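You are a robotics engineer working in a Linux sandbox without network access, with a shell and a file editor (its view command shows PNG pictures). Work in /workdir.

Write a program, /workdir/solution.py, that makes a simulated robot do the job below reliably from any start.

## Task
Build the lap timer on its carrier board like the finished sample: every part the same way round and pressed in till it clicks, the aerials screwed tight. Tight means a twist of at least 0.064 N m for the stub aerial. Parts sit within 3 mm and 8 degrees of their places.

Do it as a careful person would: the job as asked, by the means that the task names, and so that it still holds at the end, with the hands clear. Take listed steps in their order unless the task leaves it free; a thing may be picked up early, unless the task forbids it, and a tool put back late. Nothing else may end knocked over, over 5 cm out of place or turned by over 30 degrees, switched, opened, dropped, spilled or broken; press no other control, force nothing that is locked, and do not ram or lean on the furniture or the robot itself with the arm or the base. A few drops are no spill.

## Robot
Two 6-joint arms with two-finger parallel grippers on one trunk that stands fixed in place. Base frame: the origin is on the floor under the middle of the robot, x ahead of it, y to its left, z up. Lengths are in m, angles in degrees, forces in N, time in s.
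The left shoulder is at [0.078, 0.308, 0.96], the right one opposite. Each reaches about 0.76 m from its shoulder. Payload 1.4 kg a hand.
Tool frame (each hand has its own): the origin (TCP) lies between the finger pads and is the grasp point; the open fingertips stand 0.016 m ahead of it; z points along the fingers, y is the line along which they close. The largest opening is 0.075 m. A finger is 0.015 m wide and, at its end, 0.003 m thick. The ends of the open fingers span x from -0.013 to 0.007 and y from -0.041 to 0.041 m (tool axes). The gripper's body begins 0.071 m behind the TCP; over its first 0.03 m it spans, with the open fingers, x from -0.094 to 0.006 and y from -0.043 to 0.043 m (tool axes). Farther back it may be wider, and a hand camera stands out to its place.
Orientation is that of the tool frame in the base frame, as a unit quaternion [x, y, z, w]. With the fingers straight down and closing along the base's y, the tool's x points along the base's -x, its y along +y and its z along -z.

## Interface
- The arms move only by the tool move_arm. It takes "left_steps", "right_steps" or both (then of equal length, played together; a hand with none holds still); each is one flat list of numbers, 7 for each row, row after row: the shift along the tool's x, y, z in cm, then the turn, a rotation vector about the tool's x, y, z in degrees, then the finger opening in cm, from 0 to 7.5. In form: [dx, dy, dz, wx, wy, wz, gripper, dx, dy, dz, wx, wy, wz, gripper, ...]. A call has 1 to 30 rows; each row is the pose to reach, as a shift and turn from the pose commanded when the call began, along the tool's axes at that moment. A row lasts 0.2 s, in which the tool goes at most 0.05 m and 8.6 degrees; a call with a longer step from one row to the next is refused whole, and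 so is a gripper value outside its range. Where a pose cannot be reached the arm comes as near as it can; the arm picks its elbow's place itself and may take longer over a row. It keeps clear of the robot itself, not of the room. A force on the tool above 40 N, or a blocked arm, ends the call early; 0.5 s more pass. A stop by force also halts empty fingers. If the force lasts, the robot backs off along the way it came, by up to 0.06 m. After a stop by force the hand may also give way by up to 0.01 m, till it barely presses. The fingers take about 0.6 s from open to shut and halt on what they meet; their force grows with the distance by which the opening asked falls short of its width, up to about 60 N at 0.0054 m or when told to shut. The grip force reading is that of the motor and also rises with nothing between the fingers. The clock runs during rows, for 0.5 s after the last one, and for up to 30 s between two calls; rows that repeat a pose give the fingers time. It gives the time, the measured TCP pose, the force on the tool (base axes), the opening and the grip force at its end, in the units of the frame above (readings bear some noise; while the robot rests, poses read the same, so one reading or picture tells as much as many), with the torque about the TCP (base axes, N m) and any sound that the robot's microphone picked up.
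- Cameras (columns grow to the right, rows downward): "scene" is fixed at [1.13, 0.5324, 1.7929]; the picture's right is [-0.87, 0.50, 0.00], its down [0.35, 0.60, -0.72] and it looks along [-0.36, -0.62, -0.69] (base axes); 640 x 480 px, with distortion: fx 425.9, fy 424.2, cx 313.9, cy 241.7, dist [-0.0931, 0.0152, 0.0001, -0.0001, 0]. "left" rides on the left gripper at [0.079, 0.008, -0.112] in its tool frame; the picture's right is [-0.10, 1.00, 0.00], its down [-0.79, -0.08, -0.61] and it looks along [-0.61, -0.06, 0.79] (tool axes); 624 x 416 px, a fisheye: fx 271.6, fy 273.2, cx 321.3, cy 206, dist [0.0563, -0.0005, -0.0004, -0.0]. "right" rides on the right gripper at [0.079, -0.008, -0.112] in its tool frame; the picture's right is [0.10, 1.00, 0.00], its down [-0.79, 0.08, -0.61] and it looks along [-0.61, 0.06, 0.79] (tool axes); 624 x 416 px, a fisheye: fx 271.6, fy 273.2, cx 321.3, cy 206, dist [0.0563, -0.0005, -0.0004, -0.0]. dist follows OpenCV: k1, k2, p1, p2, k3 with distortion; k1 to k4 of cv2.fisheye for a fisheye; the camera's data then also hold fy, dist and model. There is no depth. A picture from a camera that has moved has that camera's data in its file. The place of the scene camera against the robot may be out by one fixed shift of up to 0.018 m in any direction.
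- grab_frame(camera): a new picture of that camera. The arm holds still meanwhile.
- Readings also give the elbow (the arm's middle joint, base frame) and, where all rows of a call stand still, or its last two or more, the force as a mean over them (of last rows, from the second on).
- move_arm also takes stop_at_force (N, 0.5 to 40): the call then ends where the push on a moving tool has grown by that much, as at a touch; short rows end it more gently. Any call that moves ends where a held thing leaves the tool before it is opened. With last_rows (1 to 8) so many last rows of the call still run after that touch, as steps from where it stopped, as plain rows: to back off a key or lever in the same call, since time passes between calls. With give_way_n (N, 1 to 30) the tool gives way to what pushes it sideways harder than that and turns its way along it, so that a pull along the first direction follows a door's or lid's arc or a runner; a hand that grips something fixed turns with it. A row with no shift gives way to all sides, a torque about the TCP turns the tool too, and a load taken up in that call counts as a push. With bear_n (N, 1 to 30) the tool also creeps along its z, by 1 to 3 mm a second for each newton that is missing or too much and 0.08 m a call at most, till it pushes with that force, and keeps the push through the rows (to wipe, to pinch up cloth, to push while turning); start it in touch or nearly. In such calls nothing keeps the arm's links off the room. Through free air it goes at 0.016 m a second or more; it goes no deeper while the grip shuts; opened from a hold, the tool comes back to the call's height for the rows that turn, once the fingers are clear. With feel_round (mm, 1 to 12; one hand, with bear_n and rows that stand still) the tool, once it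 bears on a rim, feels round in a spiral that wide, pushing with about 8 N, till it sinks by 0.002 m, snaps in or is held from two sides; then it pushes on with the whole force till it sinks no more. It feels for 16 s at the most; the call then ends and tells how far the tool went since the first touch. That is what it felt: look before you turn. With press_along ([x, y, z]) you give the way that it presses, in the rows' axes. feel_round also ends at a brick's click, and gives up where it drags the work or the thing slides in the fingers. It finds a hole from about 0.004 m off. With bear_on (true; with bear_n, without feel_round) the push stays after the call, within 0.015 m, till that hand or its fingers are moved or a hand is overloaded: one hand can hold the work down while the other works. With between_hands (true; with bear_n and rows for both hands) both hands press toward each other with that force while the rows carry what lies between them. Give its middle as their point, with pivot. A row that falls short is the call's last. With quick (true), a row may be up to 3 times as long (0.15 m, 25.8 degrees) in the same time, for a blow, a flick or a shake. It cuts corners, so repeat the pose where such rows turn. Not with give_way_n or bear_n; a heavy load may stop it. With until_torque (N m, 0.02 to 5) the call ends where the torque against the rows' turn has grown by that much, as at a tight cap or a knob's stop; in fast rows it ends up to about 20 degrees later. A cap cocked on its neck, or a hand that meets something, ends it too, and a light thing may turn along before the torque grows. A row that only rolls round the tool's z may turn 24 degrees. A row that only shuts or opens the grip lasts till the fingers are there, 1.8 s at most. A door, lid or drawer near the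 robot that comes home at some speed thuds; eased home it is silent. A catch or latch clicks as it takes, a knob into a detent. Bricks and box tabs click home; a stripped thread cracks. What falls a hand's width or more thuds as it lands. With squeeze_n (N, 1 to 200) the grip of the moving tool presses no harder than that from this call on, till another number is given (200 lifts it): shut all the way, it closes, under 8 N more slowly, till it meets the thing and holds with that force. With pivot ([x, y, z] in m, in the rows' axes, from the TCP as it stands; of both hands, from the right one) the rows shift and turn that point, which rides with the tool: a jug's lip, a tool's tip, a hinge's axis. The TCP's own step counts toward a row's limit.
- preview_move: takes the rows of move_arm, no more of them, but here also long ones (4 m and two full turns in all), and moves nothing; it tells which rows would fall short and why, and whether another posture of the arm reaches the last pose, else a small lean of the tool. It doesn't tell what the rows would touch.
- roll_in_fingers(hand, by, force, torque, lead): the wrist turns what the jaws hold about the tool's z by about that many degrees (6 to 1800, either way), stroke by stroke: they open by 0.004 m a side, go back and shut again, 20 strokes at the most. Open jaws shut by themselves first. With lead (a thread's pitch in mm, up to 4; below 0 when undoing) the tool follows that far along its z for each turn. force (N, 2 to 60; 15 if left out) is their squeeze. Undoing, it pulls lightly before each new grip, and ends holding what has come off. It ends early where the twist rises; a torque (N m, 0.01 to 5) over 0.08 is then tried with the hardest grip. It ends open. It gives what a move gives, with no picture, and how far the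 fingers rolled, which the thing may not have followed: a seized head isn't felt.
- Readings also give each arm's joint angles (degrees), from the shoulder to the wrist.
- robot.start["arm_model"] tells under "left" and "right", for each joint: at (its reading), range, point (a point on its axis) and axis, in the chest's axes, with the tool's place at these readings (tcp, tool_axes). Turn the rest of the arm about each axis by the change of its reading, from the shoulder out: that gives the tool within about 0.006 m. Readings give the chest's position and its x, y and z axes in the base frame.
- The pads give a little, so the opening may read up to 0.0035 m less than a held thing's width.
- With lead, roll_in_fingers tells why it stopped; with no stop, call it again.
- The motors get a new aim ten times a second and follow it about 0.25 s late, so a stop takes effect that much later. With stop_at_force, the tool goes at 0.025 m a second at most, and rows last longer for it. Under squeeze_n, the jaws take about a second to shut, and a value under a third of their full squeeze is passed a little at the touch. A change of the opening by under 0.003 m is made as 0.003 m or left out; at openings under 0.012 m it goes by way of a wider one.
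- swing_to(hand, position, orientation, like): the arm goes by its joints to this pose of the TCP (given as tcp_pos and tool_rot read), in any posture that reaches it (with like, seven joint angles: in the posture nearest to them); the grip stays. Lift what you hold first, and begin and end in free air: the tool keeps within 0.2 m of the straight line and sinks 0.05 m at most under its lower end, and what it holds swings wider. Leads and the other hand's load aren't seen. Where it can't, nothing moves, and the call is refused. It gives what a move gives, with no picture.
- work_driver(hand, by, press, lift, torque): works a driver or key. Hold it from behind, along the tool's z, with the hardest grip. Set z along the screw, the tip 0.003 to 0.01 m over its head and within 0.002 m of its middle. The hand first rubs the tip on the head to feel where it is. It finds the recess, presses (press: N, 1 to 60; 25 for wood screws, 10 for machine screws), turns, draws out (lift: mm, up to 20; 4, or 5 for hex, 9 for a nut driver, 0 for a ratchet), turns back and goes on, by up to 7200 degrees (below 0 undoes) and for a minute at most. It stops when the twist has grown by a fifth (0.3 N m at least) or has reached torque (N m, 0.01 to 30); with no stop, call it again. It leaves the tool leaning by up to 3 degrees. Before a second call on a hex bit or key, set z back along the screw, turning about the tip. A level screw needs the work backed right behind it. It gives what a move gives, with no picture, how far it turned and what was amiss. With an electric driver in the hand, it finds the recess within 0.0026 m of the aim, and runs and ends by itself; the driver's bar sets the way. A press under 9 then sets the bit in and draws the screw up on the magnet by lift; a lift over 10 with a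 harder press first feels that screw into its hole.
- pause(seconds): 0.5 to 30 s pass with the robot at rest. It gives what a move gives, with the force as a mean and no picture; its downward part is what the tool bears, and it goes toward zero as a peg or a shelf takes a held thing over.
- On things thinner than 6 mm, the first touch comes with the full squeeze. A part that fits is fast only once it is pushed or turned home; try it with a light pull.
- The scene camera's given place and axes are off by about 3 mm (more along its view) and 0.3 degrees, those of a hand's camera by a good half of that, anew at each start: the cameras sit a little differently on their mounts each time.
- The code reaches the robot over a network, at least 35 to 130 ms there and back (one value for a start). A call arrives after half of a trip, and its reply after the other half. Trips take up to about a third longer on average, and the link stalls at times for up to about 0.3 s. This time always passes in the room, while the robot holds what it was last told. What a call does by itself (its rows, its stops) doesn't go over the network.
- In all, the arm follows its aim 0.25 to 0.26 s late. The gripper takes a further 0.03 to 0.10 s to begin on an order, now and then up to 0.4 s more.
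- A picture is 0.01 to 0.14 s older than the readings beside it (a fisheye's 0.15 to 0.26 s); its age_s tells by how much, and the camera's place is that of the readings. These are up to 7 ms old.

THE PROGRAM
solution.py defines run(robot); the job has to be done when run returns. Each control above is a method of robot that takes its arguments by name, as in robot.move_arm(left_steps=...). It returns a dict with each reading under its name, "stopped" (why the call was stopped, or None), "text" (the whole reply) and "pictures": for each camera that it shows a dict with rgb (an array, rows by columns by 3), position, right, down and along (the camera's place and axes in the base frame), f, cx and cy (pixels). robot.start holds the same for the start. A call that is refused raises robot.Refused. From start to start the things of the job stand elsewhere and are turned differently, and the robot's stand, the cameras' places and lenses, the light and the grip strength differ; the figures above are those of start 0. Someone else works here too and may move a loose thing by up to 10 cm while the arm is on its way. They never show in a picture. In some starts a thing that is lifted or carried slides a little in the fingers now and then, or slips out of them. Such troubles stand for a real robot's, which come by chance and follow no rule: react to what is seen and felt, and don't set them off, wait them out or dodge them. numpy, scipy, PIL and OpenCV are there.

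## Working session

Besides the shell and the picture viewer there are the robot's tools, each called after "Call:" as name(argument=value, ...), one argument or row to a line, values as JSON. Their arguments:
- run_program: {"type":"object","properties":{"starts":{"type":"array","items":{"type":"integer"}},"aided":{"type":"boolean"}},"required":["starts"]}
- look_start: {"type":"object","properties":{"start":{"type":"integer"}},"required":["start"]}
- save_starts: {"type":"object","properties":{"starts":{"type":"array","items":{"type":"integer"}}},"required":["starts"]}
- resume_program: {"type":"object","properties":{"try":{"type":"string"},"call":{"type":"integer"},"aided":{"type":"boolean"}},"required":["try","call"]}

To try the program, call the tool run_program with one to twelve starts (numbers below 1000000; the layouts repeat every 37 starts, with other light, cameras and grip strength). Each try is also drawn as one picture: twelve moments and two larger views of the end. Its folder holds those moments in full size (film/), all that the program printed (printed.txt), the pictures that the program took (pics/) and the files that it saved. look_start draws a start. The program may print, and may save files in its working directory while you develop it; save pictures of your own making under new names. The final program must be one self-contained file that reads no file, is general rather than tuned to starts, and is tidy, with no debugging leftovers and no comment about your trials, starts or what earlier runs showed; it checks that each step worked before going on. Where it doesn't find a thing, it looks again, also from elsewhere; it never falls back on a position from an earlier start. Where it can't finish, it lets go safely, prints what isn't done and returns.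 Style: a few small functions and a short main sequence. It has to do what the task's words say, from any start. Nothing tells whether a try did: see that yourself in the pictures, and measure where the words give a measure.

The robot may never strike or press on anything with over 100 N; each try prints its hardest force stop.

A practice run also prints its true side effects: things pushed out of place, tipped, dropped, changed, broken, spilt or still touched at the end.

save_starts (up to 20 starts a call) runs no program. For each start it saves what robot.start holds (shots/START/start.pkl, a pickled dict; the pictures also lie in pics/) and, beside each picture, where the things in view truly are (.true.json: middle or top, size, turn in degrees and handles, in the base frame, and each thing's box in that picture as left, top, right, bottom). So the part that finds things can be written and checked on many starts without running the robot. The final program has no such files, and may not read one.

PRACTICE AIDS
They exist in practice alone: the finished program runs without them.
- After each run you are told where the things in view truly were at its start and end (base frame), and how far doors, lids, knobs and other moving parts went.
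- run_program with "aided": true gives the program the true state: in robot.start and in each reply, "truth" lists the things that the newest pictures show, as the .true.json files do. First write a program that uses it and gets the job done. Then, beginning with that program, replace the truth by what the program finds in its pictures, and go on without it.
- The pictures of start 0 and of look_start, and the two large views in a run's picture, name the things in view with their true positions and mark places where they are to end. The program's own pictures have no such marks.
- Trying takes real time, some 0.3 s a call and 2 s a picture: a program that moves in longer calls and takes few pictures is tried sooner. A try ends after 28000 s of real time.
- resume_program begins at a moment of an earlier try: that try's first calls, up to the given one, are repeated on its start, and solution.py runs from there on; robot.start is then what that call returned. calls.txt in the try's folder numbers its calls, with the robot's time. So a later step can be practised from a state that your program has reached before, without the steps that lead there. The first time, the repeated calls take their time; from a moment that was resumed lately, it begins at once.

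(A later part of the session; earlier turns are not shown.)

```bash
cd /workdir && cat src/h_job.py
```

```text
# ---------------------------------------------------------------- taking parts and fitting them

SQUEEZE = 60
TOUCH, BEAR, DRAG = 2.5, 6, 4.2  # N: to rest a part on its socket, to keep it down, to slide it
SHORT = 2.5  # how far short of its socket a part is set down before it is slid there
DITHER = (0, 1, -1, 0)  # try by try: what the camera judges least well is varied
THREAD, TIGHT = 1460, .09  # the turn that runs an aerial down to its stop, and the twist in N m that proves it tight


class Hold:
    """A part on its way in a hand."""

    def __init__(self, bench, arm, part, grasp):
        self.bench, self.arm, self.part, self.grasp = bench, arm, part, grasp
        self.kind, self.planned, self.home = part.kind, grasp.pose, part.pose
        self.drift = np.eye(4)  # from the pictures' frame to that of the arm's readings

    def reach(self):
        """Brings the open fingers round the part, by a last look from just over it."""
        arm, part, grasp = self.arm, self.part, self.grasp
        self.bench.rig.use(arm)
        arm.opening = grasp.width + PLAY
        arm.hover(at(z=26) @ part.pose @ grasp.pose)
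        view = self.bench.look(arm)
        if self.bench.refine(view, part, 10) < .4:
            if not self.bench.failures_at(part):
                raise Trouble('the %s does not lie as it did' % self.kind.name)
            part.pose = self.home  # it was found here twice, and just shows badly from this side
        self.planned = grasp.pose = turn('z', -gap(self.home, part.pose)[5] * self.kind.round) @ grasp.pose
        hand = arm.pose @ inv(view.tool) @ part.pose @ grasp.pose
        miss = arm.lower(hand, 26)
        if 2 < np.abs(miss).max() < 5:
            miss = arm.lower(hand, 26)
        if np.abs(miss).max() > 5:
            raise Trouble('the hand did not get down to the %s' % self.kind.name)
        grasp.pose = grasp.pose @ at(*-(miss @ hand[:3, :3]) * [1, 0, 1])

    def take(self):
        self.reach()
        self.arm.grip(0, squeeze_n=SQUEEZE)
        self.check_grip()
        if not self.comes_free():
            raise Trouble('the %s does not come up' % self.kind.name)
        self.bench.loose.remove(self.part)
        self.arm.load, self.bench.rig.heard = put(inv(self.grasp.pose), corners(self.kind.solids)), ''
        self.arm.lift(22)
        self.sight(depth_trust=.5, spin_trust=self.kind is BUZZER)

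    def drag(self, way):
        """Drags the part along a level way with the shut fingertips on its top."""
        self.reach()
        hand, tip = self.arm.pose, put(self.arm.pose, [0, 0, FINGER[0, 0]])
        force = DRAG * (way / norm(way) / 3 - UP)
        commands = [self.arm.pushing(at(*shift) @ hand, tip + shift, force) for shift in np.linspace(0 * way, way, 5)]
        self.arm.sweep([*commands, self.arm.solve(at(*way) @ hand)], [3] + [5] * 4 + [3])
        self.part.pose = at(*way) @ self.part.pose

    def check_grip(self):
        if not -3.6 < self.arm.width - self.grasp.width < 1.5:
            raise Trouble('the hand does not hold the %s squarely' % self.kind.name)

    def comes_free(self):
        """Eases off and pulls lightly. Tells whether the hand rose."""
        self.arm.play(self.arm.joints, 10, rest=0)
        start = self.arm.pose
        self.arm.go(at(z=13) @ start, stride=6, rest=0)
        return self.arm.pose[2, 3] - start[2, 3] > 4

    def find(self, view):
        """Fits the part in the fingers to a picture; more freely if it seems to have slid."""
        expected, pads = view.tool @ inv(self.grasp.pose), self.grasp.pose @ at(z=12)
        self.part.pose = expected
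        match, seen = self.bench.locate(view, self.part, expected, spread(2, .7, 2, 1, 3, 1, pose=pads), 6)
        hard_to_see = self.kind is KNOB or self.kind is START_CAP and view.information is not None  # mirror; green on green
        for tilt in (0, 12, -12) if match < .56 and not hard_to_see else ():
            self.part.pose = guess = expected @ pads @ turn('y', tilt) @ inv(pads)
            other = self.bench.locate(view, self.part, guess, spread(5, .7, 5, 1, 8, 1, pose=pads), 18)
            match, seen = other if other[0] > max(match + .18, .6) else (match, seen)
        return match, seen

    def sight(self, resting=None, depth_trust=.15, spin_trust=0):
        """Measures the part in the fingers. Gives how the arm's readings stand against the picture.

        A picture tells little of the part's distance; the height of the pose in which it is resting tells more.
        """
        arm, part = self.arm, self.part
        self.check_grip()
        part.pose = arm.pose @ inv(self.grasp.pose)
        view = self.bench.look(arm, [part])
        expected, (match, seen) = view.tool @ inv(self.grasp.pose), self.find(view)
        if match < .25:
            raise Trouble('the %s has shifted in the fingers' % self.kind.name)
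        spin = gap(expected, seen)[5] * (self.kind is BUZZER)
        axes = facing(view.camera, put(expected, [0, 0, self.kind.size[2] / 2]))
        change = gap(axes, seen @ turn('z', -spin) @ inv(expected) @ axes)
        change *= np.where(abs(change) > 5, 1, [1, 1, depth_trust, .5, .5, .5])
        change[2:] *= np.clip((match - .3) / .3, 0, 1)
        if resting is not None and view.information is not None and abs(resting - seen)[2, 3] < 4.6:
            height = np.clip(resting[2, 3], seen[2, 3] - 1.3, seen[2, 3] + 1.8)
            too_low = height - (axes @ step(change) @ inv(axes) @ expected)[2, 3]
            change[2] += too_low * (abs(too_low) < 4) * axes[2, 2] / (axes[2, 2] ** 2 + .06)
        part.pose = axes @ step(change) @ inv(axes) @ expected
        turned = turn('z', spin * spin_trust) @ (end_for_end(view, part) if match > .35 else np.eye(4))
        part.pose = part.pose @ turned
        self.grasp.pose, self.planned = inv(part.pose) @ view.tool, inv(turned) @ self.planned
        return arm.pose @ inv(view.tool)

    def rough_grasp(self):
        """The grasp to plan with: the planned one unless the part lies quite otherwise in the fingers."""
        return self.planned if norm(gap(self.planned, self.grasp.pose) / [4, 4, 4, 8, 8, 8]) < 1 else self.grasp.pose

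    def hand(self, pose):
        return self.drift @ pose @ self.grasp.pose

    def let_go(self):
        self.arm.grip(self.arm.opening or min(self.arm.width + PLAY, 75))
        self.arm.load = np.zeros((0, 3))
        self.arm.lift(20, 10)
        self.arm.rise()

    def set_down(self, planner):
        """Lays the part on the best free spot, or else back where it was."""
        pose = planner.best_stage(self.arm, self.rough_grasp(), self.grasp.width)
        if pose is None:
            self.grasp.pose, pose = self.planned, planner.best_stage(self.arm, self.planned, self.grasp.width)
        self.drift, self.part.pose = np.eye(4), self.home if pose is None else pose
        self.arm.hover(at(z=9) @ self.hand(self.part.pose))
        self.arm.lower(at(z=-5) @ self.hand(self.part.pose), 16, True)
        self.let_go()
        self.bench.loose.append(self.part)

    def abandon(self, planner):
        """Frees the hand after a mishap, and notes where to look for the part."""
        arm, part = self.arm, self.part
        if part not in self.bench.loose:
            for _ in range(3):
                with suppress(Trouble):
                    if arm.width > 3 and self.comes_free():
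                        return self.set_down(planner)
            tips = put(arm.pose, [0, 0, 12])
            part.pose = at(*tips[:2], max(height_at(self.bench.ground, tips), BENCH)) @ rests(self.kind)[0]
            self.bench.loose.append(part)
        self.let_go()


class Fitting:
    """A held part's way into its seat. The soft arm is steered by the forces that it is to put on the part's foot."""

    def __init__(self, hold, seat, terrain):
        self.hold, self.arm, self.kind, self.seat, self.terrain = hold, hold.arm, hold.kind, seat, terrain
        self.hollow, self.twist = min(self.kind.lean) < 0, 0
        points = corners(moved(seat, self.kind.solids))
        foot = points[points[:, 2] < points[:, 2].min() + .2]
        self.centre = (foot.min(0) + foot.max(0)) / 2
        self.foot = (foot - self.centre) * (.3 if self.hollow else 1)
        self.across = facing(seat @ hold.grasp.pose @ self.arm.mount(self.arm.errors), self.centre)[:3, 0]
        self.away = np.cross(UP, self.across)

    def pose(self, shift=0, lean=np.zeros(3), twist=0.0):
        """The part at the socket's mouth, leant along a level vector so that its lowest edge is at the rim."""
        attitude = step(np.r_[0, 0, 0, np.cross(UP, lean)]) @ turn('z', twist + self.twist)
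        place = self.centre + shift + UP * (self.kind.rim - put(attitude, self.foot)[:, 2].min())
        return self.hold.bench.carrier @ at(*place) @ attitude @ at(*-self.centre) @ self.seat

    def pushing(self, pose, force):
        return self.arm.pushing(self.hold.hand(pose), put(self.hold.drift @ pose @ inv(self.seat), self.centre), force)

    def offset(self, pose):
        """How far a pose of the part is beside its seat, over it and tilted."""
        change = gap(self.hold.bench.carrier @ at(*self.centre), pose @ inv(self.seat) @ at(*self.centre))
        return np.array([norm(change[:2]), change[2], norm(change[3:5])])

    def sits(self, pose):
        """Tells whether the part is in its socket or on its stud, if only just."""
        beside, over, tilt = self.offset(pose)
        return beside < 3.3 and -2.5 < over < self.kind.rim * .7 and tilt < 6

    def clicked(self):
        return 'snap' in self.arm.rig.heard or 'click' in self.arm.rig.heard

    def hindrance(self, poses):
        """What speaks against the hand's poses with the part in these."""
        hands = np.array(poses) @ self.hold.grasp.pose
        return self.terrain.cost(hands, self.hold.grasp.width).clip(0, 80) + (6 - self.arm.slack(hands)).clip(0) ** 2

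    def ways_in(self):
        """The pairs of level ways along which the part can be slid into its socket, each with a lean; the best first."""
        signs = [np.c_[[a, b]] for a in (1, -1) for b in (1, -1)]
        pairs = [sign * self.away for sign in signs[::3]] if self.hollow else [sign * np.eye(3)[:2] for sign in signs]
        pairs, choices = [ways * np.c_[np.not_equal(self.kind.lean, 0)] for ways in pairs], []
        for ways in pairs:
            leans = np.outer([1, .65, .35], self.kind.lean @ ways)
            costs = self.hindrance([self.pose(-SHORT * ways.sum(0), lean) for lean in leans]) + [0, 6, 14]
            choices.append((costs.min(), ways, leans[costs.argmin()]))
        choices.sort(key=lambda choice: choice[0])
        return [choice[1:] for choice in choices if choice[0] < choices[0][0] + 8]

    def gauge(self, ways, lean):
        """Takes the part's measure over the socket and, resting on the rim, beside it."""
        hold, aside = self.hold, self.across * np.copysign(SHORT, self.across @ ways.sum(0))
        self.arm.hover(at(z=5) @ hold.hand(self.pose(aside, lean)))
        hold.drift = hold.sight()
        if self.hindrance([self.pose(-UP * self.kind.rim / 2)])[0] >= 80:
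            raise Trouble('the %s cannot go in as it is held' % self.kind.name)
        if self.kind is not CELL:
            beside = self.pose(aside, lean)
            self.arm.lower(hold.hand(beside), 8, True)
            self.arm.play(self.pushing(beside, -TOUCH * UP), 4)
            hold.sight(beside)
            self.arm.play(self.arm.joints, 10, rest=0)
            self.arm.go(at(z=6) @ self.arm.pose, stride=6, rest=0)

    def hook(self, ways, lean, aim):
        """Sets the dipped edge into the socket, slides it to one wall and along that to the next, and rights the part."""
        short, along_wall = ways * (1 if self.hollow else SHORT), ways[1] + ways[0] / 3
        moves = [(self.pose(aim - short.sum(0), lean), 0), (self.pose(aim - short[1], lean), ways[0]),
                 (self.pose(aim, lean), along_wall / norm(along_wall))]
        wiggle = 4 if self.kind is BUZZER else 1.5
        moves += [(self.pose(aim, lean * share, twist * wiggle), ways.sum(0) * share / 4)
                  for share, twist in ((.7, 0), (.35, 0), (0, 1), (0, -1), (0, 0))]
        self.arm.lower(self.hold.hand(moves[0][0]), 8, True)
        self.arm.sweep([self.pushing(pose, DRAG * way - BEAR * UP) for pose, way in moves], (6, 6, 6, 3, 2, 2, 3, 2))

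    def enter(self, attempt):
        """Brings the part into the mouth of its socket, each time in another way."""
        choices, self.twist = self.ways_in(), 4 * DITHER[attempt] * (self.kind is BUZZER)
        ways, lean = choices[attempt % len(choices)]
        self.gauge(ways, lean)
        self.hook(ways, lean, self.away * (.8 * self.hollow + 1.8 * DITHER[attempt] * np.sign(ways.sum(0) @ self.away)))

    def press(self, force, rocking):
        """Presses ever harder, rocking the part by so many degrees, and eases off. Tells whether it has clicked."""
        home, count = -UP * self.kind.rim, 20 if rocking else 9
        leans = turn('z', np.arange(count) * 36)[:, :3, 0] * rocking
        forces = np.linspace(BEAR + 2 * rocking, force, count)
        commands = [self.pushing(self.pose(home, lean), -push * UP) for lean, push in zip(leans, forces)]
        self.arm.sweep([*commands, self.pushing(self.pose(home), 0 * UP)], [2] + [1] * (count - 1) + [6])
        return self.clicked()

    def plug(self):
        """Presses the part in. Tells whether it clicked; if not, it sits in its socket."""
        hold = self.hold
        for attempt in range(len(DITHER)):
            self.enter(attempt)
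            beside, over, _ = self.offset(inv(hold.drift) @ self.arm.pose @ inv(hold.grasp.pose))
            may_rock = self.kind is not KNOB or over < 4  # on top of its shaft it would turn in the fingers
            if beside < 5 and over < self.kind.rim + 1.5 and (self.press(21, 0) or may_rock and self.press(28, 3)):
                return True
            hold.sight(depth_trust=.6)
            if self.sits(hold.part.pose) or not hold.comes_free():
                return self.clicked()
        raise Trouble('the %s did not go into its socket' % self.kind.name)

    def start_thread(self):
        """Sets the aerial on its stud and gives it a first turn."""
        hold = self.hold
        for attempt in range(len(DITHER)):
            self.enter(attempt)
            hold.drift = hold.sight()
            if self.sits(hold.part.pose):
                costs = self.hindrance([self.pose(-UP * 3, twist=-angle) for angle in range(30, 140, 5)])
                self.stroke(25 + 5 * np.argmax(np.r_[costs, np.inf] > 14), 4, squeeze_n=22)
                return False
            hold.comes_free()
        raise Trouble('the aerial did not go onto its stud')

    def stroke(self, angle, force, **options):
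        """Turns the aerial clockwise while bearing on it, and eases off. Leads the carrier back if it has crept."""
        arm, start, shares = self.arm, self.arm.pose, np.linspace(0, 1, 13)
        stud = put(self.hold.drift @ self.hold.bench.carrier, self.centre)
        homeward = np.clip((self.centre - stud) * [.3, .3, 0], -2, 2)
        hands = at(*np.outer(homeward, shares)) @ at(*stud) @ turn('z', -angle * shares) @ at(*-stud) @ start
        arm.follow(np.array([arm.pushing(hand, stud, -force * UP) for hand in hands]), rest=0, **options)
        if not arm.stopped:
            arm.play(arm.solve(hands[-1]), 30, rest=0)
        self.hold.part.turned -= gap(np.eye(4), arm.pose @ inv(start))[5]


class Fastening(Fitting):
    """The work on a part that sits on its seat and is not yet fast."""

    def sight_carrier(self):
        view = self.hold.bench.look(self.arm)
        if view.information is not None:
            self.hold.drift = self.arm.pose @ inv(view.tool)
        return view.information is not None

    def hand(self, twist=0):
        return self.hold.hand(self.pose(-UP * self.kind.rim / 2, twist=twist))

    def approach(self, opening):
        arm = self.arm
        arm.rig.use(arm)
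        arm.opening, arm.rig.heard = opening, ''
        arm.hover(at(z=26) @ self.hand())
        if not self.sight_carrier():
            raise Trouble('the carrier does not show from over the %s' % self.kind.name)
        arm.lower(self.hand(), 26, True)

    def push_home(self):
        """Presses on the part's top with the shut fingertips. Tells whether it clicked."""
        hand = fingertips(frame((self.seat @ self.hold.grasp.pose)[:3, :3], (0, 0, 0)))
        self.hold.grasp.pose = inv(self.seat) @ at(*self.centre[:2], corners(self.hold.part.solids)[:, 2].max()) @ hand
        self.approach(0)
        return self.press(30, 0)

    def screw(self, angle):
        """Screws the aerial on, stroke by stroke. Tells whether it stood the twist that makes it tight."""
        arm, part, opening = self.arm, self.hold.part, self.hold.grasp.width + PLAY + 3
        self.approach(opening)
        for _ in range(int(max(THREAD - part.turned, 0) + 720) // angle):
            before, down = part.turned, part.turned > THREAD
            arm.grip(0, squeeze_n=40 if down else 22, rest=0)
            self.hold.check_grip()
            self.sight_carrier()
            self.stroke(angle, 1 if down else 4, **dict(swing=4, until_torque=TIGHT) if down else {})
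            if arm.stopped and not (down and 'torque' in arm.stopped):
                return False
            if arm.stopped and part.turned - before < 25:  # later in a stroke the joints' friction may stop it
                return True
            arm.grip(opening, rest=0)
            arm.follow(arm.solve(np.array([self.hand(twist) for twist in np.linspace(-angle, 0, 13)])), rest=0)
        return False

    def review(self):
        """Looks whether the part still sits on its seat. If not, it counts as loose again."""
        bench, part = self.hold.bench, self.hold.part
        view = bench.look_at(self.arm, put(bench.carrier, part.middle), 170, 3)
        seen = Part(self.kind, self.pose(-UP * self.kind.rim / 2))
        bench.fitted.remove(part)
        match, seen.pose = bench.locate(view, seen, seen.pose, spread(1.5, 1.5, 3, 5, 5, 5), 8)
        if part.turned > 300 or match > .4 and self.sits(seen.pose):
            bench.fitted.append(part)
        else:
            bench.loose.append(seen)
        bench.update()


# ---------------------------------------------------------------- the job

# Parts at the back come first, while the hand still has room there.
ORDER = [(FUSE, 0), (BUZZER, 0), *[(kind, row) for kind in (AERIAL, RECEIVER) for row in (1, 2, 0, 3)],
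         *[(kind, 0) for kind in (POWER, DISPLAY, PROCESSOR, LOGGER, CELL)], (CELL, 1), (START_CAP, 0), (STOP_CAP, 0), (KNOB, 0)]
PATIENCE = 6500  # seconds after which nothing new is begun


def choose(bench, kind, seat):
    """The loose part of this kind that is easiest to bring to the seat, and the arm to look at it with."""
    plans = [(part, *Planner(bench, kind, seat, [part]).first_step(part)) for part in bench.loose_of(kind)]
    part, arm, grasp, _ = min(plans, key=lambda plan: min(plan[2].cost, 200) - 8 * min(plan[0].quality, .6))
    return part, arm if grasp.cost < np.inf else bench.rig.arm_near(part.middle)


def in_the_way(bench, part, seat, cost):
    """A loose part that has to be cleared away before this one can go to the seat, if any."""
    for other in bench.loose:
        from_part, from_seat = (norm((other.middle - point)[:2]) for point in (part.middle, origin(seat)))
        if other is not part and (from_seat < 25 or cost > BLOCKED and min(from_part, from_seat) < 80):
            if from_seat < 25 or Planner(bench, part.kind, seat, [part, other]).first_step(part)[1].cost < cost - 15:
                return other


def drag_clear(bench, planner, part, cost):
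    """Drags a part aside if that makes it much easier to take than it is at this cost. Tells whether it did."""
    awkward = AWKWARD * (1 + bench.drags.count(part.kind) / 2)
    cost = cost + 10 * max(bench.failures_at(part) - 1, 0) ** 2
    way, onward = planner.best_way(part) if cost > awkward else (None, 0)
    if onward + awkward >= cost:
        return False
    arm, grasp = planner.best_drag(part, way)
    hold = Hold(bench, arm, part, grasp)
    bench.drags.append(part.kind)
    try:
        hold.drag(way)
    finally:
        hold.let_go()
    return True


def carry(bench, planner, part, seat, may_drag):
    """Takes a part and fits it or lays it down on its way. Tells whether it is fast on its seat now."""
    arm, grasp, fits = planner.first_step(part)
    if (may_drag or grasp.cost == np.inf) and drag_clear(bench, planner, part, grasp.cost):
        raise Trouble('the %s lay badly and was dragged aside' % part.kind.name)
    hold, hand = Hold(bench, arm, part, grasp), part.pose @ grasp.pose
    try:
        hold.take()
        twin = planner.best_seat(arm, hold.rough_grasp(), grasp.width) if fits else None
        if twin is None:
            hold.set_down(planner)
            part.laid = True
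            return False
        fitting, hand = Fitting(hold, seat @ twin, planner.at_seat), seat @ twin @ grasp.pose
        fast = fitting.start_thread() if part.kind is AERIAL else fitting.plug()
    except Exception:
        bench.failures.append(hand)
        hold.abandon(planner)
        raise
    bench.fitted.append(Part(part.kind, seat @ twin, fast, part.turned))
    bench.update()
    hold.let_go()
    bench.fitted[-1].quality = fast = fast or part.kind is not AERIAL and fitting.clicked()
    return fast


def fasten(bench, part):
    """Screws on or pushes home a part that sits on its seat. Tells whether it is fast now."""
    planner = Planner(bench, part.kind, bench.carrier @ part.pose, [])
    arm, grasp, angle = planner.best_swing()
    work, hand = Fastening(Hold(bench, arm, part, grasp), part.pose, planner.at_seat), planner.seat @ grasp.pose
    try:
        part.quality = work.screw(max(angle, 15)) if part.kind is AERIAL else work.push_home()
    finally:
        work.hold.let_go()
        if not part.quality:
            bench.failures.append(hand)
            work.review()
    return part.quality


def advance(bench, kind, seat, angle):
    """Makes one move toward filling a seat. Tells whether a part is fast on it now."""
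    for part in bench.fitted:
        if np.allclose(origin(part.pose), origin(seat)):
            return part.quality or fasten(bench, part)
    if not bench.loose_of(kind):
        bench.search(kind, angle)
    part = bench.spot(*choose(bench, kind, bench.carrier @ seat), angle)
    planner = Planner(bench, kind, bench.carrier @ seat, [part])
    arm, grasp, _ = planner.first_step(part)
    other = in_the_way(bench, part, planner.seat, grasp.cost)
    if other:
        part, reserved = bench.spot(other, bench.rig.arm_near(other.middle), angle), grow(height_map(part.solids), 70) > -100
        planner = Planner(bench, part.kind, None, [part], reserved)
    return carry(bench, planner, part, seat, angle % 3 != 2)


def install(bench, kind, seat, angle):
    """Fills a seat, looking from another side after each mishap. Tells whether that worked."""
    for _ in range(14):
        if bench.rig.time > PATIENCE:
            break
        try:
            if advance(bench, kind, seat, angle):
                return True
        except Missing as trouble:
            print(trouble)
            break
        except Exception as trouble:
            print(trouble)
            angle += 1
    return False


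def run(robot):
    bench, todo = Bench(Rig(robot)), list(ORDER)
    try:
        for arm in bench.rig.arms:
            bench.rig.calibrate(arm)
            bench.survey(arm)
        for angle in range(3):
            bench.missed.clear()
            for kind, row in list(todo):
                if (kind is not LOGGER or (PROCESSOR, 0) not in todo) and install(bench, kind, kind.seats[row], angle):
                    todo.remove((kind, row))
        for arm in bench.rig.arms:
            arm.park()
    except Trouble as trouble:
        print(trouble)
    print('Not done: ' + ', '.join(kind.name for kind, _ in todo) if todo else 'The lap timer is built.')
```

```bash
cd /workdir && export OMP_NUM_THREADS=1 OPENBLAS_NUM_THREADS=1 && cat fake.py | head -80 && (timeout 560 python fake.py 14 > f1.out 2>&1 &) ; cat src/g_bench.py
```

```text
"""fake.py START [slip] : runs solution.py on a crude kinematic stand-in, to catch logic errors"""
import sys,os,importlib.util,time
import pl
from dl import *
class Fake:
    class Refused(Exception): pass
    def __init__(s,st,trouble=0):
        s.start=common_dev.start(st);c=-origin(locate_carrier(s.start['pictures']['scene']))[:2];c=np.round(c/50)*50
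        s.base=at(*-c,-CARRIER_HEIGHT);s.parts=pl.parts(st,c);s.rng=np.random.default_rng(st);s.t=0;s.trouble=trouble;s.A={};s.seated=set()
        for n,side in(('left',1),('right',-1)):
            p=frame(Rotation.from_quat(s.start[n+'_tool_rot']).as_matrix(),np.multiply(s.start[n+'_tcp_pos'],1e3))
            s.A[n]=dict(side=side,cmd=p,pose=p,w=75,held=None,lens=Lens(s.start['pictures'][n]))
        s.G=height_map([TABLE,*MAT,TRAY[0]]);s.H=height_map(CARRIER,s.G)
    def true(s,a,pose=None):
        q=inverse(a['side'],a['pose'] if pose is None else pose)[0];return s.base@forward(a['side'],q+misreading(q,np.zeros(17)))
    def reply(s,**k):
        r=dict(time=s.t,stopped=None,text='');r.update(k)
        for n,a in s.A.items():
            r.update({n+'_tcp_pos':(origin(a['pose'])/1e3).round(4).tolist(),n+'_tool_rot':Rotation.from_matrix(a['pose'][:3,:3]).as_quat().round(3).tolist(),n+'_grip_width':a['w']/1e3,n+'_contact_force':[0,0,0],n+'_ft_torque':[0,0,0]})
        return r
    def drop(s,p):
        m=p.middle+np.r_[s.rng.normal(0,6,2),0];R=rests(p.kind);R=R[0] if s.rng.random()<.6 else R[s.rng.integers(len(R))]
        p.pose=at(m[0],m[1],max(BENCH,height_at(s.H,m)))@turn('z',s.rng.uniform(0,360))@R;print('FAKE dropped',p.kind.name,p.middle)
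    def move_arm(s,**k):
        n='left' if 'left_steps' in k else 'right';a=s.A[n];rows=np.reshape(k[n+'_steps'],(-1,7));c0=a['cmd'];heard=''
        assert len(rows)<=30
        for r in rows:
            c=c0@step(np.r_[r[:3]*10,r[3:6]]);g=gap(a['cmd'],c)
            if norm(g[:3])>50 or norm(g[3:])>8.6: raise s.Refused('step %s'%g)
            a['cmd']=c;p=a['held'];s.t+=.2
            if p is None: a['pose']=c;continue
            new=s.true(a,c)@a['rel'];seat=min(p.kind.seats,key=lambda t:norm(origin(t)-origin(p.pose)));near=norm((origin(seat)-origin(p.pose))[:2])<8
            if p in s.seated:
                if p.kind is AERIAL and norm(origin(new)-origin(seat))<5: a['pose']=c;p.pose=new
                continue
            depth=origin(seat)[2]+p.kind.rim-origin(new)[2] if near else height_at(s.G,p.middle)-put(new,corners(p.kind.solids))[:,2].min()
            if depth<=0: a['pose']=c;p.pose=new;a['touch']=False
            elif not a.get('touch'): a['pose']=at(z=depth)@c if depth<8 else a['pose'];p.pose=s.true(a)@a['rel'];a['touch']=True
            if near and depth>(10 if p.kind is AERIAL else 40) and norm((origin(seat)-origin(p.pose))[:2])<8 and s.rng.random()<.12:
                tw=min((seat@turn('z',i*360/p.kind.symmetry) for i in range(p.kind.symmetry)),key=lambda t:norm(gap(t,p.pose)[3:]))
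                if norm(gap(tw,p.pose)[3:])<16: a['pose']=inv(s.base)@tw@inv(p.pose)@s.base@a['pose'];p.pose=tw;a['rel']=inv(s.true(a))@tw;s.seated.add(p);heard='snap'
            if s.trouble and depth<-15 and s.rng.random()<s.trouble: s.drop(p);a['held']=None;a['w']=0;return s.reply(stopped='the thing left the hand')
        o=rows[-1,6]*10;s.t+=.5
        if 'until_torque' in k: return s.reply(stopped='torque')
        if o>0:
            a['w']=o
            if a['held'] and a['held'] not in s.seated:
                p=a['held'];h=corners(p.solids)[:,2].min()-height_at(s.G,p.middle)
                if h>3: s.drop(p)
            a['held']=None
        elif a['w']>0 and a['held'] is None:
            T=s.true(a);a['w']=0
            for p in s.parts:
                line=put(T,[(x,y,z) for y in np.arange(-38,38,.25) for x,z in((0,14),(0,8),(-4,14),(4,14))]);inside=np.any([(line@x.normals.T<=x.offsets).all(1) for x in p.solids],0)
                if inside.any():
                    ys=np.repeat(np.arange(-38,38,.25),4)[inside]
                    if abs(ys.mean())<9:
                        if p not in s.seated: p.pose=T@at(y=-(ys.max()+ys.min())/2)@inv(T)@p.pose
                        a.update(w=np.ptp(ys)-1.2,held=p,rel=inv(T)@p.pose,touch=True);break
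        if s.trouble and s.rng.random()<s.trouble and len(rows)>8:
            P=[p for p in s.parts if p not in s.seated and all(x['held'] is not p for x in s.A.values())]
            if P:
                p=P[s.rng.integers(len(P))];m=p.middle+np.r_[s.rng.uniform(-70,70,2),0]
                if abs(height_at(grow(s.H,25),m)-height_at(s.G,p.middle))<.1 and m[0]>-165 and m[0]<0 and min(norm(q.middle-m) for q in s.parts)>40: p.pose=at(*m-p.middle)@p.pose;print('FAKE moved',p.kind.name)
        return s.reply(heard=heard)
    def swing_to(s,hand,position,orientation,like):
        a=s.A[hand];a['cmd']=a['pose']=frame(Rotation.from_quat(orientation).as_matrix(),np.multiply(position,1e3));return s.reply()
    def grab_frame(s,camera):
        a=s.A[camera];m=at(78.9,7.7*a['side'],-112.3)@turn('z',90+5.6*a['side'])@turn('x',-37.75);T=s.true(a);eye=inv(T@m)
        D=Drawing(a['lens'],[([TABLE,*MAT,*TRAY,*CARRIER,*FIXTURES],eye),(hand_solids(a['w']+1.2*(a['held'] is not None)),inv(m))]+[(p.solids,eye) for p in s.parts],np.s_[0:416,0:624])
        up=D.normals[:,2:].clip(0,1);C=D.colours*(SIDE_LIGHT+up*np.subtract(1,SIDE_LIGHT));C[0]=90
        rgb=(blur(mean4(C.astype(F32)[D.face]),.7)+s.rng.normal(0,2,(416,624,3))).clip(0,255).astype(np.uint8);c=a['pose']@m
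        return s.reply(pictures={camera:dict(s.start['pictures'][camera],rgb=rgb,position=origin(c)/1e3,right=c[:3,0],down=c[:3,1],along=c[:3,2])})
if __name__=='__main__':
    st=int(sys.argv[1]);f=Fake(st,float(sys.argv[2]) if len(sys.argv)>2 else 0);d=f'/workdir/runs/fake{st}';os.makedirs(d,exist_ok=True);os.system(f'cp /workdir/solution.py {d}/');os.chdir(d);sys.path.insert(0,d)
    import solution;solution.run(f);print('FAKE',st,'seated',len(f.seated),'sim time',round(f.t),'cpu',round(time.process_time()),[p.kind.name for p in f.parts if p not in f.seated][:6])
# ---------------------------------------------------------------- keeping track of the bench

RIGHT_STATIONS = ((-10, -170), (-90, -90), (-90, -230), (-90, -370), (-70, -510))
LEFT_STATIONS = ((-110, 30), (-90, 160), (-80, 280), (10, 230))
ALL_STATIONS = [(x, y) for x in (-110, 10) for y in range(-545, 380, 115)]
ANGLES = (((0, 20, -20), -10), ((40, 25), 10), ((-40, -25), 10), ((0, 20, -20), 30))  # yaws and least pitch of a look


class Bench:
    """What the robot knows of the loose parts, the fitted ones and all that stands about."""

    def __init__(self, rig):
        self.rig, self.loose, self.fitted = rig, [], []
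        self.mat, self.tray, self.carrier = MAT, TRAY, np.eye(4)  # fitted parts' poses are given on the carrier
        self.failures = []  # hand poses with which a step went wrong
        self.drags = []  # the kinds of part that have been dragged
        self.missed = []  # parts that were not where they seemed to be
        self.furniture = self.ground = height_map([TABLE, LEDGE, *FIXTURES])

    def board(self):
        return CARRIER + [solid for part in self.fitted for solid in part.solids]

    def update(self):
        """Renews the heights of what is fixed and of the room that a travelling hand must keep."""
        self.ground = height_map(self.mat + self.tray + moved(self.carrier, self.board()), self.furniture)
        heights = height_map([solid for part in self.loose for solid in part.solids], self.ground)
        self.rig.skyline = cv2.dilate(heights.clip(22), np.ones((51, 51))) + 20

    def seats_left(self, kind):
        return len(kind.seats) - sum(part.kind is kind for part in self.fitted)

    def loose_of(self, kind):
        return [part for part in self.loose if part.kind is kind]

    def failures_at(self, part):
        return sum(norm(origin(hand) - part.middle) < 35 for hand in self.failures)

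    def lies_level(self, part):
        return support(self.ground, part)[1] < .5 and (part.kind.symmetry > 1 or part.pose[2, 2] > .5)

    def look(self, arm, held=()):
        """A picture, placed by the carrier where that is near. Follows the carrier if it has slid."""
        view = arm.look()
        read, others = view.camera, [(part.kind.solids, inv(self.carrier) @ part.pose) for part in held]
        distance = norm((origin(view.tool) - origin(self.carrier))[:2] / [1.3, 1])
        for reaches in ((16,), (45, 12))[:int(distance < 180) + int(distance < 110)]:
            view.camera = inv(self.carrier) @ read
            view.information = register(view, self.board(), others, reaches)
            if view.information is not None:
                x, y, _, _, _, yaw = gap(np.eye(4), read @ inv(view.camera))
                slid = gap(self.carrier, at(x, y) @ turn('z', yaw))
                if distance < 110 and norm(slid * [1, 1, 0, 0, 0, 2]) > 8:
                    self.carrier = at(x, y) @ turn('z', yaw)
                view.camera = self.carrier @ view.camera
                return view
        view.camera = read
        return view

    def look_at(self, arm, point, distance, angle=0):
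        self.rig.use(arm)
        arm.opening = 75
        arm.travel(arm.viewpoint(point, distance, *ANGLES[angle % len(ANGLES)]))
        return self.look(arm)

    def scan(self, view, centre, radius):
        """Renews the loose parts round a point from a picture. Gives those that it shows."""
        self.update()
        found = Scan(self, view).parts([kind for kind in KINDS if self.seats_left(kind)], centre, radius)
        for known, doubted in ((self.fitted, 2), (self.missed, .5 * (radius > 60))):
            found = [new for new in found if new.quality > doubted
                     or all(part.kind is not new.kind or norm(part.middle - new.middle) > 20 for part in known)]
        found = [part for part in found if view.shows(part.solids)]
        self.loose = found + [old for old in self.loose if all(norm(old.middle - new.middle) > 13 for new in found)
                              and not (norm((old.middle - centre)[:2]) < radius - 12 and view.shows(old.solids))]
        self.update()
        return found

    def survey(self, arm):
        """Looks over the arm's half of the bench."""
        points = [np.array([x, y, 0.]) for x, y in (LEFT_STATIONS if arm.side > 0 else RIGHT_STATIONS)]
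        views = [self.look_at(arm, point, 250) for point in points]
        for view in views:
            if view.information is None:
                view.information = register(view, SAMPLE, doubt=10)
            if view.information is not None:
                self.rig.learn(arm, view, view.information)
        if arm.side > 0:
            self.tray = placed_as_seen(views[1:], TRAY)
        else:
            self.mat = placed_as_seen(views[1:], MAT)
        for view, point in zip(views, points):
            self.scan(view, point, 125)

    def search(self, kind, angle):
        """Looks all over the bench till a part of this kind turns up; first where one is likeliest."""
        lost = [part.middle[:2] for part in self.missed if part.kind is kind] or [np.array([-100, 250])]
        surplus = [part for part in self.loose if len(self.loose_of(part.kind)) > self.seats_left(part.kind)]
        looks = [(*part.middle[:2], 170, 60) for part in sorted(surplus, key=lambda part: part.quality)]
        looks += [(*point, 240, 125) for point in sorted(ALL_STATIONS, key=lambda point: norm(point - lost[-1]))]
        for x, y, distance, radius in looks:
            point = np.array([x, y, 0.])
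            self.scan(self.look_at(self.rig.arm_near(point), point, distance, angle), point, radius)
            if self.loose_of(kind):
                return
        raise Missing('no loose %s was found' % kind.name)

    def spot(self, part, arm, angle):
        """The part as a close look shows it now. If it has gone, a wider look follows."""
        centre, angle = part.middle, 3 - angle if part.kind is BUZZER else angle
        found = [new for new in self.scan(self.look_at(arm, centre, 170, angle), centre, 60) if new.kind is part.kind]
        if found:
            return min(found, key=lambda new: norm(new.middle - centre))
        self.loose = [other for other in self.loose if other is not part]
        self.scan(self.look_at(arm, centre, 250, angle + 1), centre, 125)
        self.missed.append(part)
        raise Trouble('the %s is not where it was' % part.kind.name)

    def locate(self, view, part, guess, prior, reach):
        """Fits a part to a picture near its last pose. Gives how well it matches, and the pose."""
        near = [(other.kind.solids, other.pose) for other in self.loose
                if other is not part and 13 < norm(other.middle - part.middle) < 70]
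        things = [(self.board(), self.carrier), *near]
        scenery = things + [([TABLE, LEDGE, BIN, SCALE, *self.mat, *self.tray], np.eye(4))]
        fits = [(*likeness(view, solids, part.pose, scenery, reach), solids) for solids in (part.kind.solids, *part.kind.guises)]
        _, pose, solids = max(fits, key=lambda fit: fit[0])
        pose, spin = align(view, solids, pose, guess, prior, things)[0], np.eye(4)
        if part.kind is BUZZER:  # only its small plug shows its turn
            spin = max(turn('z', np.arange(-45, 45, 5)), key=lambda spin: likeness(view, solids, pose @ spin, scenery)[0])
            solids, prior = moved(spin, solids), inv(inv(prior) + np.diag([0, 0, 0, 0, 0, 100]))
            pose = align(view, solids, pose, guess, prior, things, (1.3, .9, .9, .9))[0]
        return likeness(view, solids, pose, scenery)[0], pose @ spin

    def refine(self, view, part, reach):
        """Fits a loose part to a picture, as far as the ground leaves it free. Gives how well it matches."""
        height = .7 + support(self.ground, part)[1] * .4
        tilt, axes = .7 if self.lies_level(part) else 5, inv(part.pose) @ at(*part.middle)
        match, part.pose = self.locate(view, part, part.pose, spread(4, 4, height, tilt, tilt, 10, pose=axes), reach)
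        return match
```

```bash
cd /workdir && cat src/f_plan.py && sed -n 80,200p dev/hooks.py && cat dev/full.py
```

```text
# ---------------------------------------------------------------- planning how to take and put a part

PLAY = 9       # how much wider than a part the jaws open
REGRASP = 7    # the cost of setting a part down and taking it anew
BLOCKED = 30   # the cost of having to clear another part away
AWKWARD = 30   # the cost of dragging a part to a better place first


@dataclass
class Grasp:
    """The hand's pose in a part's frame, the part's width between the jaws and what speaks against it; or arrays."""
    pose: np.ndarray
    width: np.ndarray
    cost: np.ndarray


@cache
def grasps(kind):
    ways = []
    for depth, cost in ((1.2, 12), (2.5, 2), (4, 1.25), (6.5, .8)):
        pads = at(z=depth - FINGER[0, 0])
        for spin in range(0, 360 // kind.symmetry, 15 if kind.round else 90):
            ways += [(turn('z', spin) @ pointing((0, 0, hold), 0, angle) @ pads, kind.size[1 - spin // 90 % 2], cost)
                     for hold in kind.holds for angle in range(-180, 180, 5)]
        for spin in range(0, 360 // kind.symmetry, 15) if kind.symmetry > 1 else ():  # by its ends, where it lies flat
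            ways += [(at(z=kind.size[2] / 2) @ turn('z', spin) @ turn('x', way) @ pads, kind.size[2], cost + 3)
                     for way in (90, -90)]
    poses, widths, costs = map(np.array, zip(*ways))
    if kind is BUZZER:  # its square plug shows only from the side
        costs = costs + 8 * (poses[:, 2, 0] + .3).clip(0)
    return Grasp(poses, widths, costs)


def fingertips(hands):
    """Poses of the shut hand in these attitudes that put its lowest edge at the origin."""
    return hands @ at(np.clip(40 * hands[..., 2, 0], -5, 6), 0, -FINGER[0, 0])


def hand_points(hands, width):
    """Points on hands that open and shut round this width, lowered by a margin that grows toward the wrist."""
    shut = hull_points(width)
    points = np.r_[hull_points(width + PLAY), shut[shut[:, 2] > 0]].astype(F32)
    placed = points @ np.swapaxes(hands[:, :3, :3], 1, 2).astype(F32) + origin(hands)[:, None].astype(F32)
    placed[..., 2] -= np.interp(-points[:, 2], [-13, 40, 95], [.3, 2, 5])
    return placed


class Terrain:
    """What is in a hand's way: fixed things forbid a pose, loose ones and a narrow miss make it dearer."""

    def __init__(self, fixed, loose):
        self.heights = height_map([solid for part in loose for solid in part.solids], fixed)
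        self.layers = np.dstack([grow(fixed, 2)] + [grow(self.heights, margin) for margin in (2, 4, 7, 11)])

    def cost(self, hands, width):
        points = hand_points(hands, width)
        depths = (height_at(self.layers, points) - points[..., 2:]).max(1)
        return np.where(depths[:, 0] > 3, np.inf, (depths / 1.5).clip(0, [2, 1, 1, 1, 1]) @ [10, BLOCKED, 4, 1.5, .5])

    def free_spots(self, radius, reserved):
        """The roomiest level spot near the front in each stretch of the bench."""
        heights = self.heights
        uneven = (grow(heights, 1) + grow(-heights, 1) > .5) | (heights < BENCH - 1) | (heights > 3) | reserved
        room = cv2.distanceTransform(np.uint8(~uneven), cv2.DIST_L2, 5) - radius
        x, y = np.indices(MAP_SIZE) + MAP_START[:, None, None]
        merit = np.where((room > 4) & (x < 30) & ((x < -75) | (abs(y) > 115)), room.clip(0, 22) - x / 8, -np.inf)
        spots = []
        for middle in range(-420, 300, 85):
            stretch = np.s_[:, middle - 35 - MAP_START[1]:middle + 35 - MAP_START[1]]
            best = np.unravel_index(merit[stretch].argmax(), merit[stretch].shape)
            if merit[stretch][best] > -np.inf:
                spots.append([array[stretch][best] for array in (x, y, heights)])
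        return spots


class Planner:
    """Finds the cheapest way for a part to its seat, by way of free spots on the bench if need be.

    Without a seat the way ends on any free spot.
    """

    def __init__(self, bench, kind, seat, without, reserved=False):
        self.bench, self.kind, self.seat, self.reserved = bench, kind, seat, reserved
        self.arms, self.grasps = bench.rig.arms, grasps(kind)
        self.twins = turn('z', np.arange(kind.symmetry) * 360 / kind.symmetry)
        fixed, loose = bench.ground, [part for part in bench.loose if part not in without]
        self.terrain = Terrain(fixed, loose)
        self.direct = np.full((len(self.arms), len(self.grasps.cost)), np.inf)
        if seat is not None:
            seated = moved(seat, kind.solids)
            own_bay = grow(height_map(seated), 6) > -100
            self.at_seat = Terrain(np.where(own_bay, F32(corners(seated)[:, 2].min() + kind.floor), fixed), loose)
            self.direct = np.array([self.fitting(arm, self.grasps).min(0) for arm in self.arms])

    def costs(self, arm, poses, grasp, terrain, lean=.65):
        """What holding the part costs, by its pose, by its turns that look alike and by the grasp."""
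        twins = poses[:, None] @ self.twins
        upward = np.einsum('pti,gij->jptg', twins[..., 2, :3].astype(F32), grasp.pose[:, :3, :3].astype(F32))
        place = np.array(np.nonzero((abs(upward[1]) < lean) & (upward[2] < -.1) & (upward[0] < .7)))
        hands = twins[place[0], place[1]] @ grasp.pose[place[2]]
        slack = arm.slack(hands)
        place, hands, slack = place[:, slack > 1], hands[slack > 1], slack[slack > 1]
        pitched, leant = hands[:, 2, 0] ** 2, hands[:, 2, 1] ** 2
        cost = 3 * pitched + 20 * (pitched - .6).clip(0) + 12 * leant + 4 * (1 - slack / 14).clip(0) ** 2
        cost += 8 * (1 - slack / 6).clip(0) ** 2
        cost += (-arm.side * hands[:, 1, 3] - 130).clip(0) / 15  # far across the body an arm's errors are little known
        for width in np.unique(grasp.width):
            these = np.flatnonzero(grasp.width[place[2]] == width)
            for chunk in np.array_split(these, len(these) // 3000 + 1):
                cost[chunk] += terrain.cost(hands[chunk], width)
        for failed in self.bench.failures:
            cost += 5 * np.exp(-(((hands - failed)[:, :3] / [.6, .6, .6, 25]) ** 2).sum((1, 2)))
        table = np.full(upward.shape[1:], np.inf, F32)
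        table[tuple(place)] = cost
        return table

    def seating(self, arm, grasp):
        """What each grasp costs at the seat. Jaws round a module's ends would land on its sockets."""
        by_the_ends = abs(grasp.pose[:, :3, 1]) @ [self.kind.symmetry == 1, 0, 1] > .5
        return self.costs(arm, self.seat[None], grasp, self.at_seat)[0] + np.where(by_the_ends, np.inf, 0)

    def swings(self, arm, grasp):
        """The same for a hand that turns the part clockwise on its seat by 0, 15, 30 ... degrees."""
        costs = self.seating(arm, grasp)
        return np.maximum.accumulate([np.roll(costs, turns, 0) for turns in range(10 if self.kind is AERIAL else 1)])

    def fitting(self, arm, grasp):
        """What fitting costs, by the part's turn and the grasp. An aerial's thread must be started at once."""
        return self.swings(arm, grasp)[2 * (self.kind is AERIAL)]

    @cached_property
    def stages(self):
        """The poses in which the part may be set down, what the way on from each costs, and that for each grasp."""
        kind, poses, risks = self.kind, [], []
        for spot in self.terrain.free_spots(max(kind.size) / 2 + 4, self.reserved):
            for rest in rests(kind):
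                if not (kind is CELL and rest[2, 2] > .5):
                    yaws = range(0, 360 // (kind.symmetry if abs(rest[2, 2]) > .5 else 1), 30)
                    poses += [at(*spot) @ turn('z', yaw) @ rest for yaw in yaws]
                    risks += [0 if np.allclose(rest, rests(kind)[0]) or kind is FUSE else 5] * len(yaws)
        poses = np.array(poses).reshape(-1, 4, 4)
        holding = np.array([self.costs(arm, poses, self.grasps, self.terrain, .1).min(1) for arm in self.arms])
        onward, by_grasp = np.add(risks, REGRASP), self.direct
        for _ in range(3):
            if self.seat is not None:
                best = np.minimum(self.direct, by_grasp) + self.grasps.cost
                onward = np.add(risks, REGRASP) + (holding + best[:, None]).min((0, 2))
            by_grasp = (holding + onward[:, None]).min(1, initial=np.inf)
        return poses, onward, by_grasp

    def first_step(self, part):
        """The arm that takes the part, its grasp with the cost of the whole way, and whether it is to be fitted so."""
        taking = np.array([self.costs(arm, part.pose[None], self.grasps, self.terrain)[0] for arm in self.arms])
        sure_of_tilt = self.kind.round or self.bench.lies_level(part)
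        totals, fits = taking + self.grasps.cost + np.where(sure_of_tilt, self.direct[:, None], np.inf), True
        if totals.min() >= self.direct.min() + REGRASP + 4:
            staged = taking + self.grasps.cost + self.stages[2][:, None]
            totals, fits = (staged, False) if staged.min() < totals.min() else (totals, True)
        arm, twin, index = np.unravel_index(totals.argmin(), totals.shape)
        return self.arms[arm], Grasp(self.twins[twin] @ self.grasps.pose[index], self.grasps.width[index], totals.min()), fits

    def best_seat(self, arm, pose, width):
        """The turn on its seat that suits a part in this grasp best, or None if the grasp is of no use there."""
        costs = self.fitting(arm, Grasp(pose[None], np.array([width]), 0))[:, 0]
        return self.twins[costs.argmin()] if costs.min() < self.direct.min() + 25 else None

    def best_swing(self):
        """The arm and the grasp with which a part on its seat is best worked at, and the turn of a stroke."""
        costs = np.stack([self.swings(arm, self.grasps) for arm in self.arms], -1).T + self.grasps.cost[:, None, None]
        costs = costs + 40 / (np.arange(costs.shape[-1]) + .01)
        if costs.min() == np.inf:
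            raise Trouble('the %s cannot be reached on its seat' % self.kind.name)
        arm, index, twin, steps = np.unravel_index(costs.argmin(), costs.shape)
        return self.arms[arm], Grasp(self.twins[twin] @ self.grasps.pose[index], self.grasps.width[index], 0), 15 * steps

    def best_way(self, part):
        """The open way along which a part is best dragged, and what it costs to go on from its end."""
        heights, rise = self.terrain.heights, self.terrain.heights - F32(corners(part.solids)[:, 2].min())
        rough = blur(np.where(heights < BENCH - 1, F32(30), np.maximum(rise - 1, -rise / 8).clip(0, 8)), min(part.kind.size) / 3)
        ways = np.concatenate([turn('z', np.arange(0, 360, 10))[:, :3, 0] * length for length in (20, 40, 65, 90)])
        bumps = height_at(rough, part.middle + np.linspace(ways / 4, ways, 8))
        costs = 20 * (bumps.max(0) + bumps[-1]) + norm(ways, axis=1) / 8
        likely = [i for i in np.argsort(costs)[:30] if costs[i] < costs.min() + 50]
        poses = at(*ways[likely].T) @ part.pose
        taking = np.array([self.costs(arm, poses, self.grasps, self.terrain).min(1) for arm in self.arms])
        onward = (taking + self.grasps.cost + np.minimum(self.direct, self.stages[2])[:, None]).min((0, 2)).clip(0, 100)
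        off_middle = abs(origin(inv(self.bench.rig.base) @ poses)[:, 0] - 450)
        best = np.argmin(costs[likely] + onward + off_middle / 8)
        return ways[likely[best]], onward[best]

    def best_drag(self, part, way):
        """The arm and the shut hand's place on a part's top with which it is dragged along a way."""
        top = np.r_[part.middle[:2], corners(part.solids)[:, 2].max()]
        hands = fingertips(pointing((0, 0, 0), *(a.ravel() for a in np.mgrid[0:360:20, 0:56:8])))
        tips = Grasp(hands, np.zeros(len(hands)), 0)
        places = at(*np.linspace(top, top + way, 5).T)
        costs = np.array([self.costs(arm, places, tips, self.terrain)[:, 0].sum(0) for arm in self.arms])
        if costs.min() == np.inf:
            raise Trouble('the %s cannot be reached where it lies' % self.kind.name)
        arm, index = np.unravel_index(costs.argmin(), costs.shape)
        return self.arms[arm], Grasp(inv(part.pose) @ at(*top) @ hands[index], -PLAY, 0)

    def best_stage(self, arm, pose, width):
        """Where a part is best set down from a grasp, or None."""
        poses, onward, _ = self.stages
        costs = self.costs(arm, poses, Grasp(pose[None], np.array([width]), 0), self.terrain, .25)[..., 0]
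        costs = costs + np.minimum(onward, 200)[:, None]
        if costs.min(initial=np.inf) < np.inf:
            stage, twin = np.unravel_index(costs.argmin(), costs.shape)
            return poses[stage] @ self.twins[twin]
wrap(Fitting,'press',lambda r,c,s,*a:say('   PUSH',a[0],r,felt(s)))
wrap(Fastening,'screw',lambda r,c,s,a:say('   SCREWED',r,a,'%.0f'%s.hold.part.turned,truth_near(s.hold.bench,s.hold.part)))
wrap(Fitting,'stroke',lambda r,c,s,a,f,**k:say('   STROKE',a,f,'%.0f'%s.hold.part.turned,'w%.1f'%s.arm.width,'stud',put(s.hold.drift@s.hold.bench.carrier,s.centre)-s.centre,'hand',c,truth_near(s.hold.bench,s.hold.part)),lambda s,*a,**k:wgap(s.hand(),s.arm.pose) if isinstance(s,Fastening) else 0)
wrap(Planner,'best_swing',lambda r,c,s:say('  FASTEN',r[0].name,hd(s.seat@r[1].pose),origin(r[1].pose),r[2],'slack %.0f'%r[0].slack(s.seat@r[1].pose)))
wrap(Fastening,'sight_carrier',lambda r,c,s:r or say('   NO CARRIER'))
wrap(Fastening,'review',lambda r,c,s:say('  REVIEW',s.hold.part in s.hold.bench.fitted))
wrap(Fitting,'sits',lambda r,c,s,p:say('   SITS',r,s.offset(p)))
wrap(Arm,'lower',lambda r,c,s,p,h,t=False:say('   lower',h,int(t),r,'lag',(s.lag*10)))
wrap(Bench,'look',lambda r,c,s,*a:say('   CARRIER',gap(np.eye(4),s.carrier)) if c is not s.carrier else 0,lambda s,*a:s.carrier)
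ARMKEYS=('errors','tcp_sightings','opening','load','aim','lag','stopped','lens')
def save_state(b,**extra):
    LOG['states'][PX[0].n]=copy.deepcopy(dict(base=b.rig.base,arms=[{k:(vars(a)[k] if k!='lens' else dict(f=a.lens.focal[0],fy=a.lens.focal[1],cx=a.lens.centre[0],cy=a.lens.centre[1],dist=a.lens.dist)) for k in ARMKEYS} for a in b.rig.arms],sightings=[b.rig.sightings[a] for a in b.rig.arms],carrier=b.carrier,failures=b.failures,missed=snap_parts(b.missed),loose=snap_parts(b.loose),fitted=snap_parts(b.fitted),tray=pose_of(b.tray,TRAY),mat=pose_of(b.mat,MAT),extra=extra,time=PX[0].last['time']))
def restore(robot,folder,n):
    d=pickle.load(open(f'/workdir/runs/{folder}/log.pkl','rb'))['states'][n]
    rig=Rig.__new__(Rig);rig.robot=robot;rig.time=0;rig.heard='';rig.base=d['base'];arms=[]
    for (name,side),x in zip((('right',-1),('left',1)),d['arms']):
        a=Arm.__new__(Arm);vars(a).update(x,rig=rig,name=name,side=side);a.lens=Lens(dict(x['lens'],rgb=np.zeros((416,624,3))));a.joints=a.aim;a.width=a.opening;a.heard='';arms.append(a)
        if name+'_tcp_pos' in robot.start: a.note(robot.start)
    rig.arms=tuple(arms);rig.sightings=dict(zip(arms,d['sightings']));b=BENCHES[0]=Bench(rig)
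    b.loose,b.fitted=([Part(KINDS[k],*p) for k,*p in d[w]] for w in('loose','fitted'));b.tray,b.mat=(moved(d[k] if d[k].ndim>1 else at(*d[k]),S) for k,S in(('tray',TRAY),('mat',MAT)));b.carrier=d['carrier'];b.failures=d['failures'];b.missed=[Part(KINDS[k],*p) for k,*p in d['missed']];b.update();robot.n=n;b.extra=d.get('extra',{})
    return b
def find_state(robot):
    import glob
    for f in sorted(glob.glob('/workdir/runs/0[2-9]*/calls.txt'))[::-1]:
        for l in open(f):
            w=l.split()
            if len(w)>2 and w[0].isdigit() and abs(float(w[1])-robot.start['time'])<.06:
                try:
                    b=restore(robot,f.split('/')[-2],int(w[0]))
                    if max(np.abs(a.aim-a.joints).max() for a in b.rig.arms)<4: say('RESUMED',f,w[0]);return b,f.split('/')[-2],int(w[0])
                except (KeyError,FileNotFoundError): pass
def dump(b):
    V=[light(d) for d in LOG['views']]
    save_state(b);rig=b.rig
    pickle.dump(dict(LOG,views=V,base=rig.base,lens={a.name:dict(f=a.lens.focal[0],fy=a.lens.focal[1],cx=a.lens.centre[0],cy=a.lens.centre[1],dist=a.lens.dist) for a in rig.arms},errors={a.name:a.errors for a in rig.arms},tcp={a.name:a.tcp_sightings for a in rig.arms},sightings={a.name:rig.sightings[a] for a in rig.arms}),open('log.pkl','wb'))
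wrap(None,'install',None,lambda b,k,seat,a:say('INSTALL',k.name,origin(seat)))
wrap(None,'advance',None,lambda b,*a:save_state(b))
wrap(Bench,'__init__',lambda r,c,s,rig:BENCHES.__setitem__(0,s))
def begin(robot):
    b=Bench(Rig(robot))
    for arm in b.rig.arms: b.rig.calibrate(arm);b.survey(arm)
    for p in b.loose: say('   ',pd(p))
    return b
_run=run
def run(robot):
    robot=PX[0]=Proxy(robot)
    try: globals().get('main',_run)(robot)
    except Exception: say(traceback.format_exc());print(traceback.format_exc()[-400:])
    finally: import resource;say('END',resource.getrusage(0).ru_maxrss//1024,'MB');dump(BENCHES[0])
def _follow(r,c,s,path,**k):
    L=PX[0].last
    if s.opening==0: LOG['twist']='tz %.2f F %s'%(L[s.name+'_ft_torque'][2],np.array(L[s.name+'_contact_force']))+' Tfull '+str(L[s.name+'_ft_torque'])
wrap(Arm,'follow',_follow)
wrap(Fitting,'stroke',lambda r,c,s,*a,**k:say('   TWIST',LOG.get('twist'),'arm',put(inv(s.arm.rig.base),s.centre)[:2]-put(inv(s.arm.rig.base),origin(s.arm.pose))[:2]))
wrap(Planner,'best_drag',lambda r,c,s,p,w:say('  DRAG',pd(p),r[0].name,hd(p.pose@r[1].pose),w))
PATIENCE=3500
```

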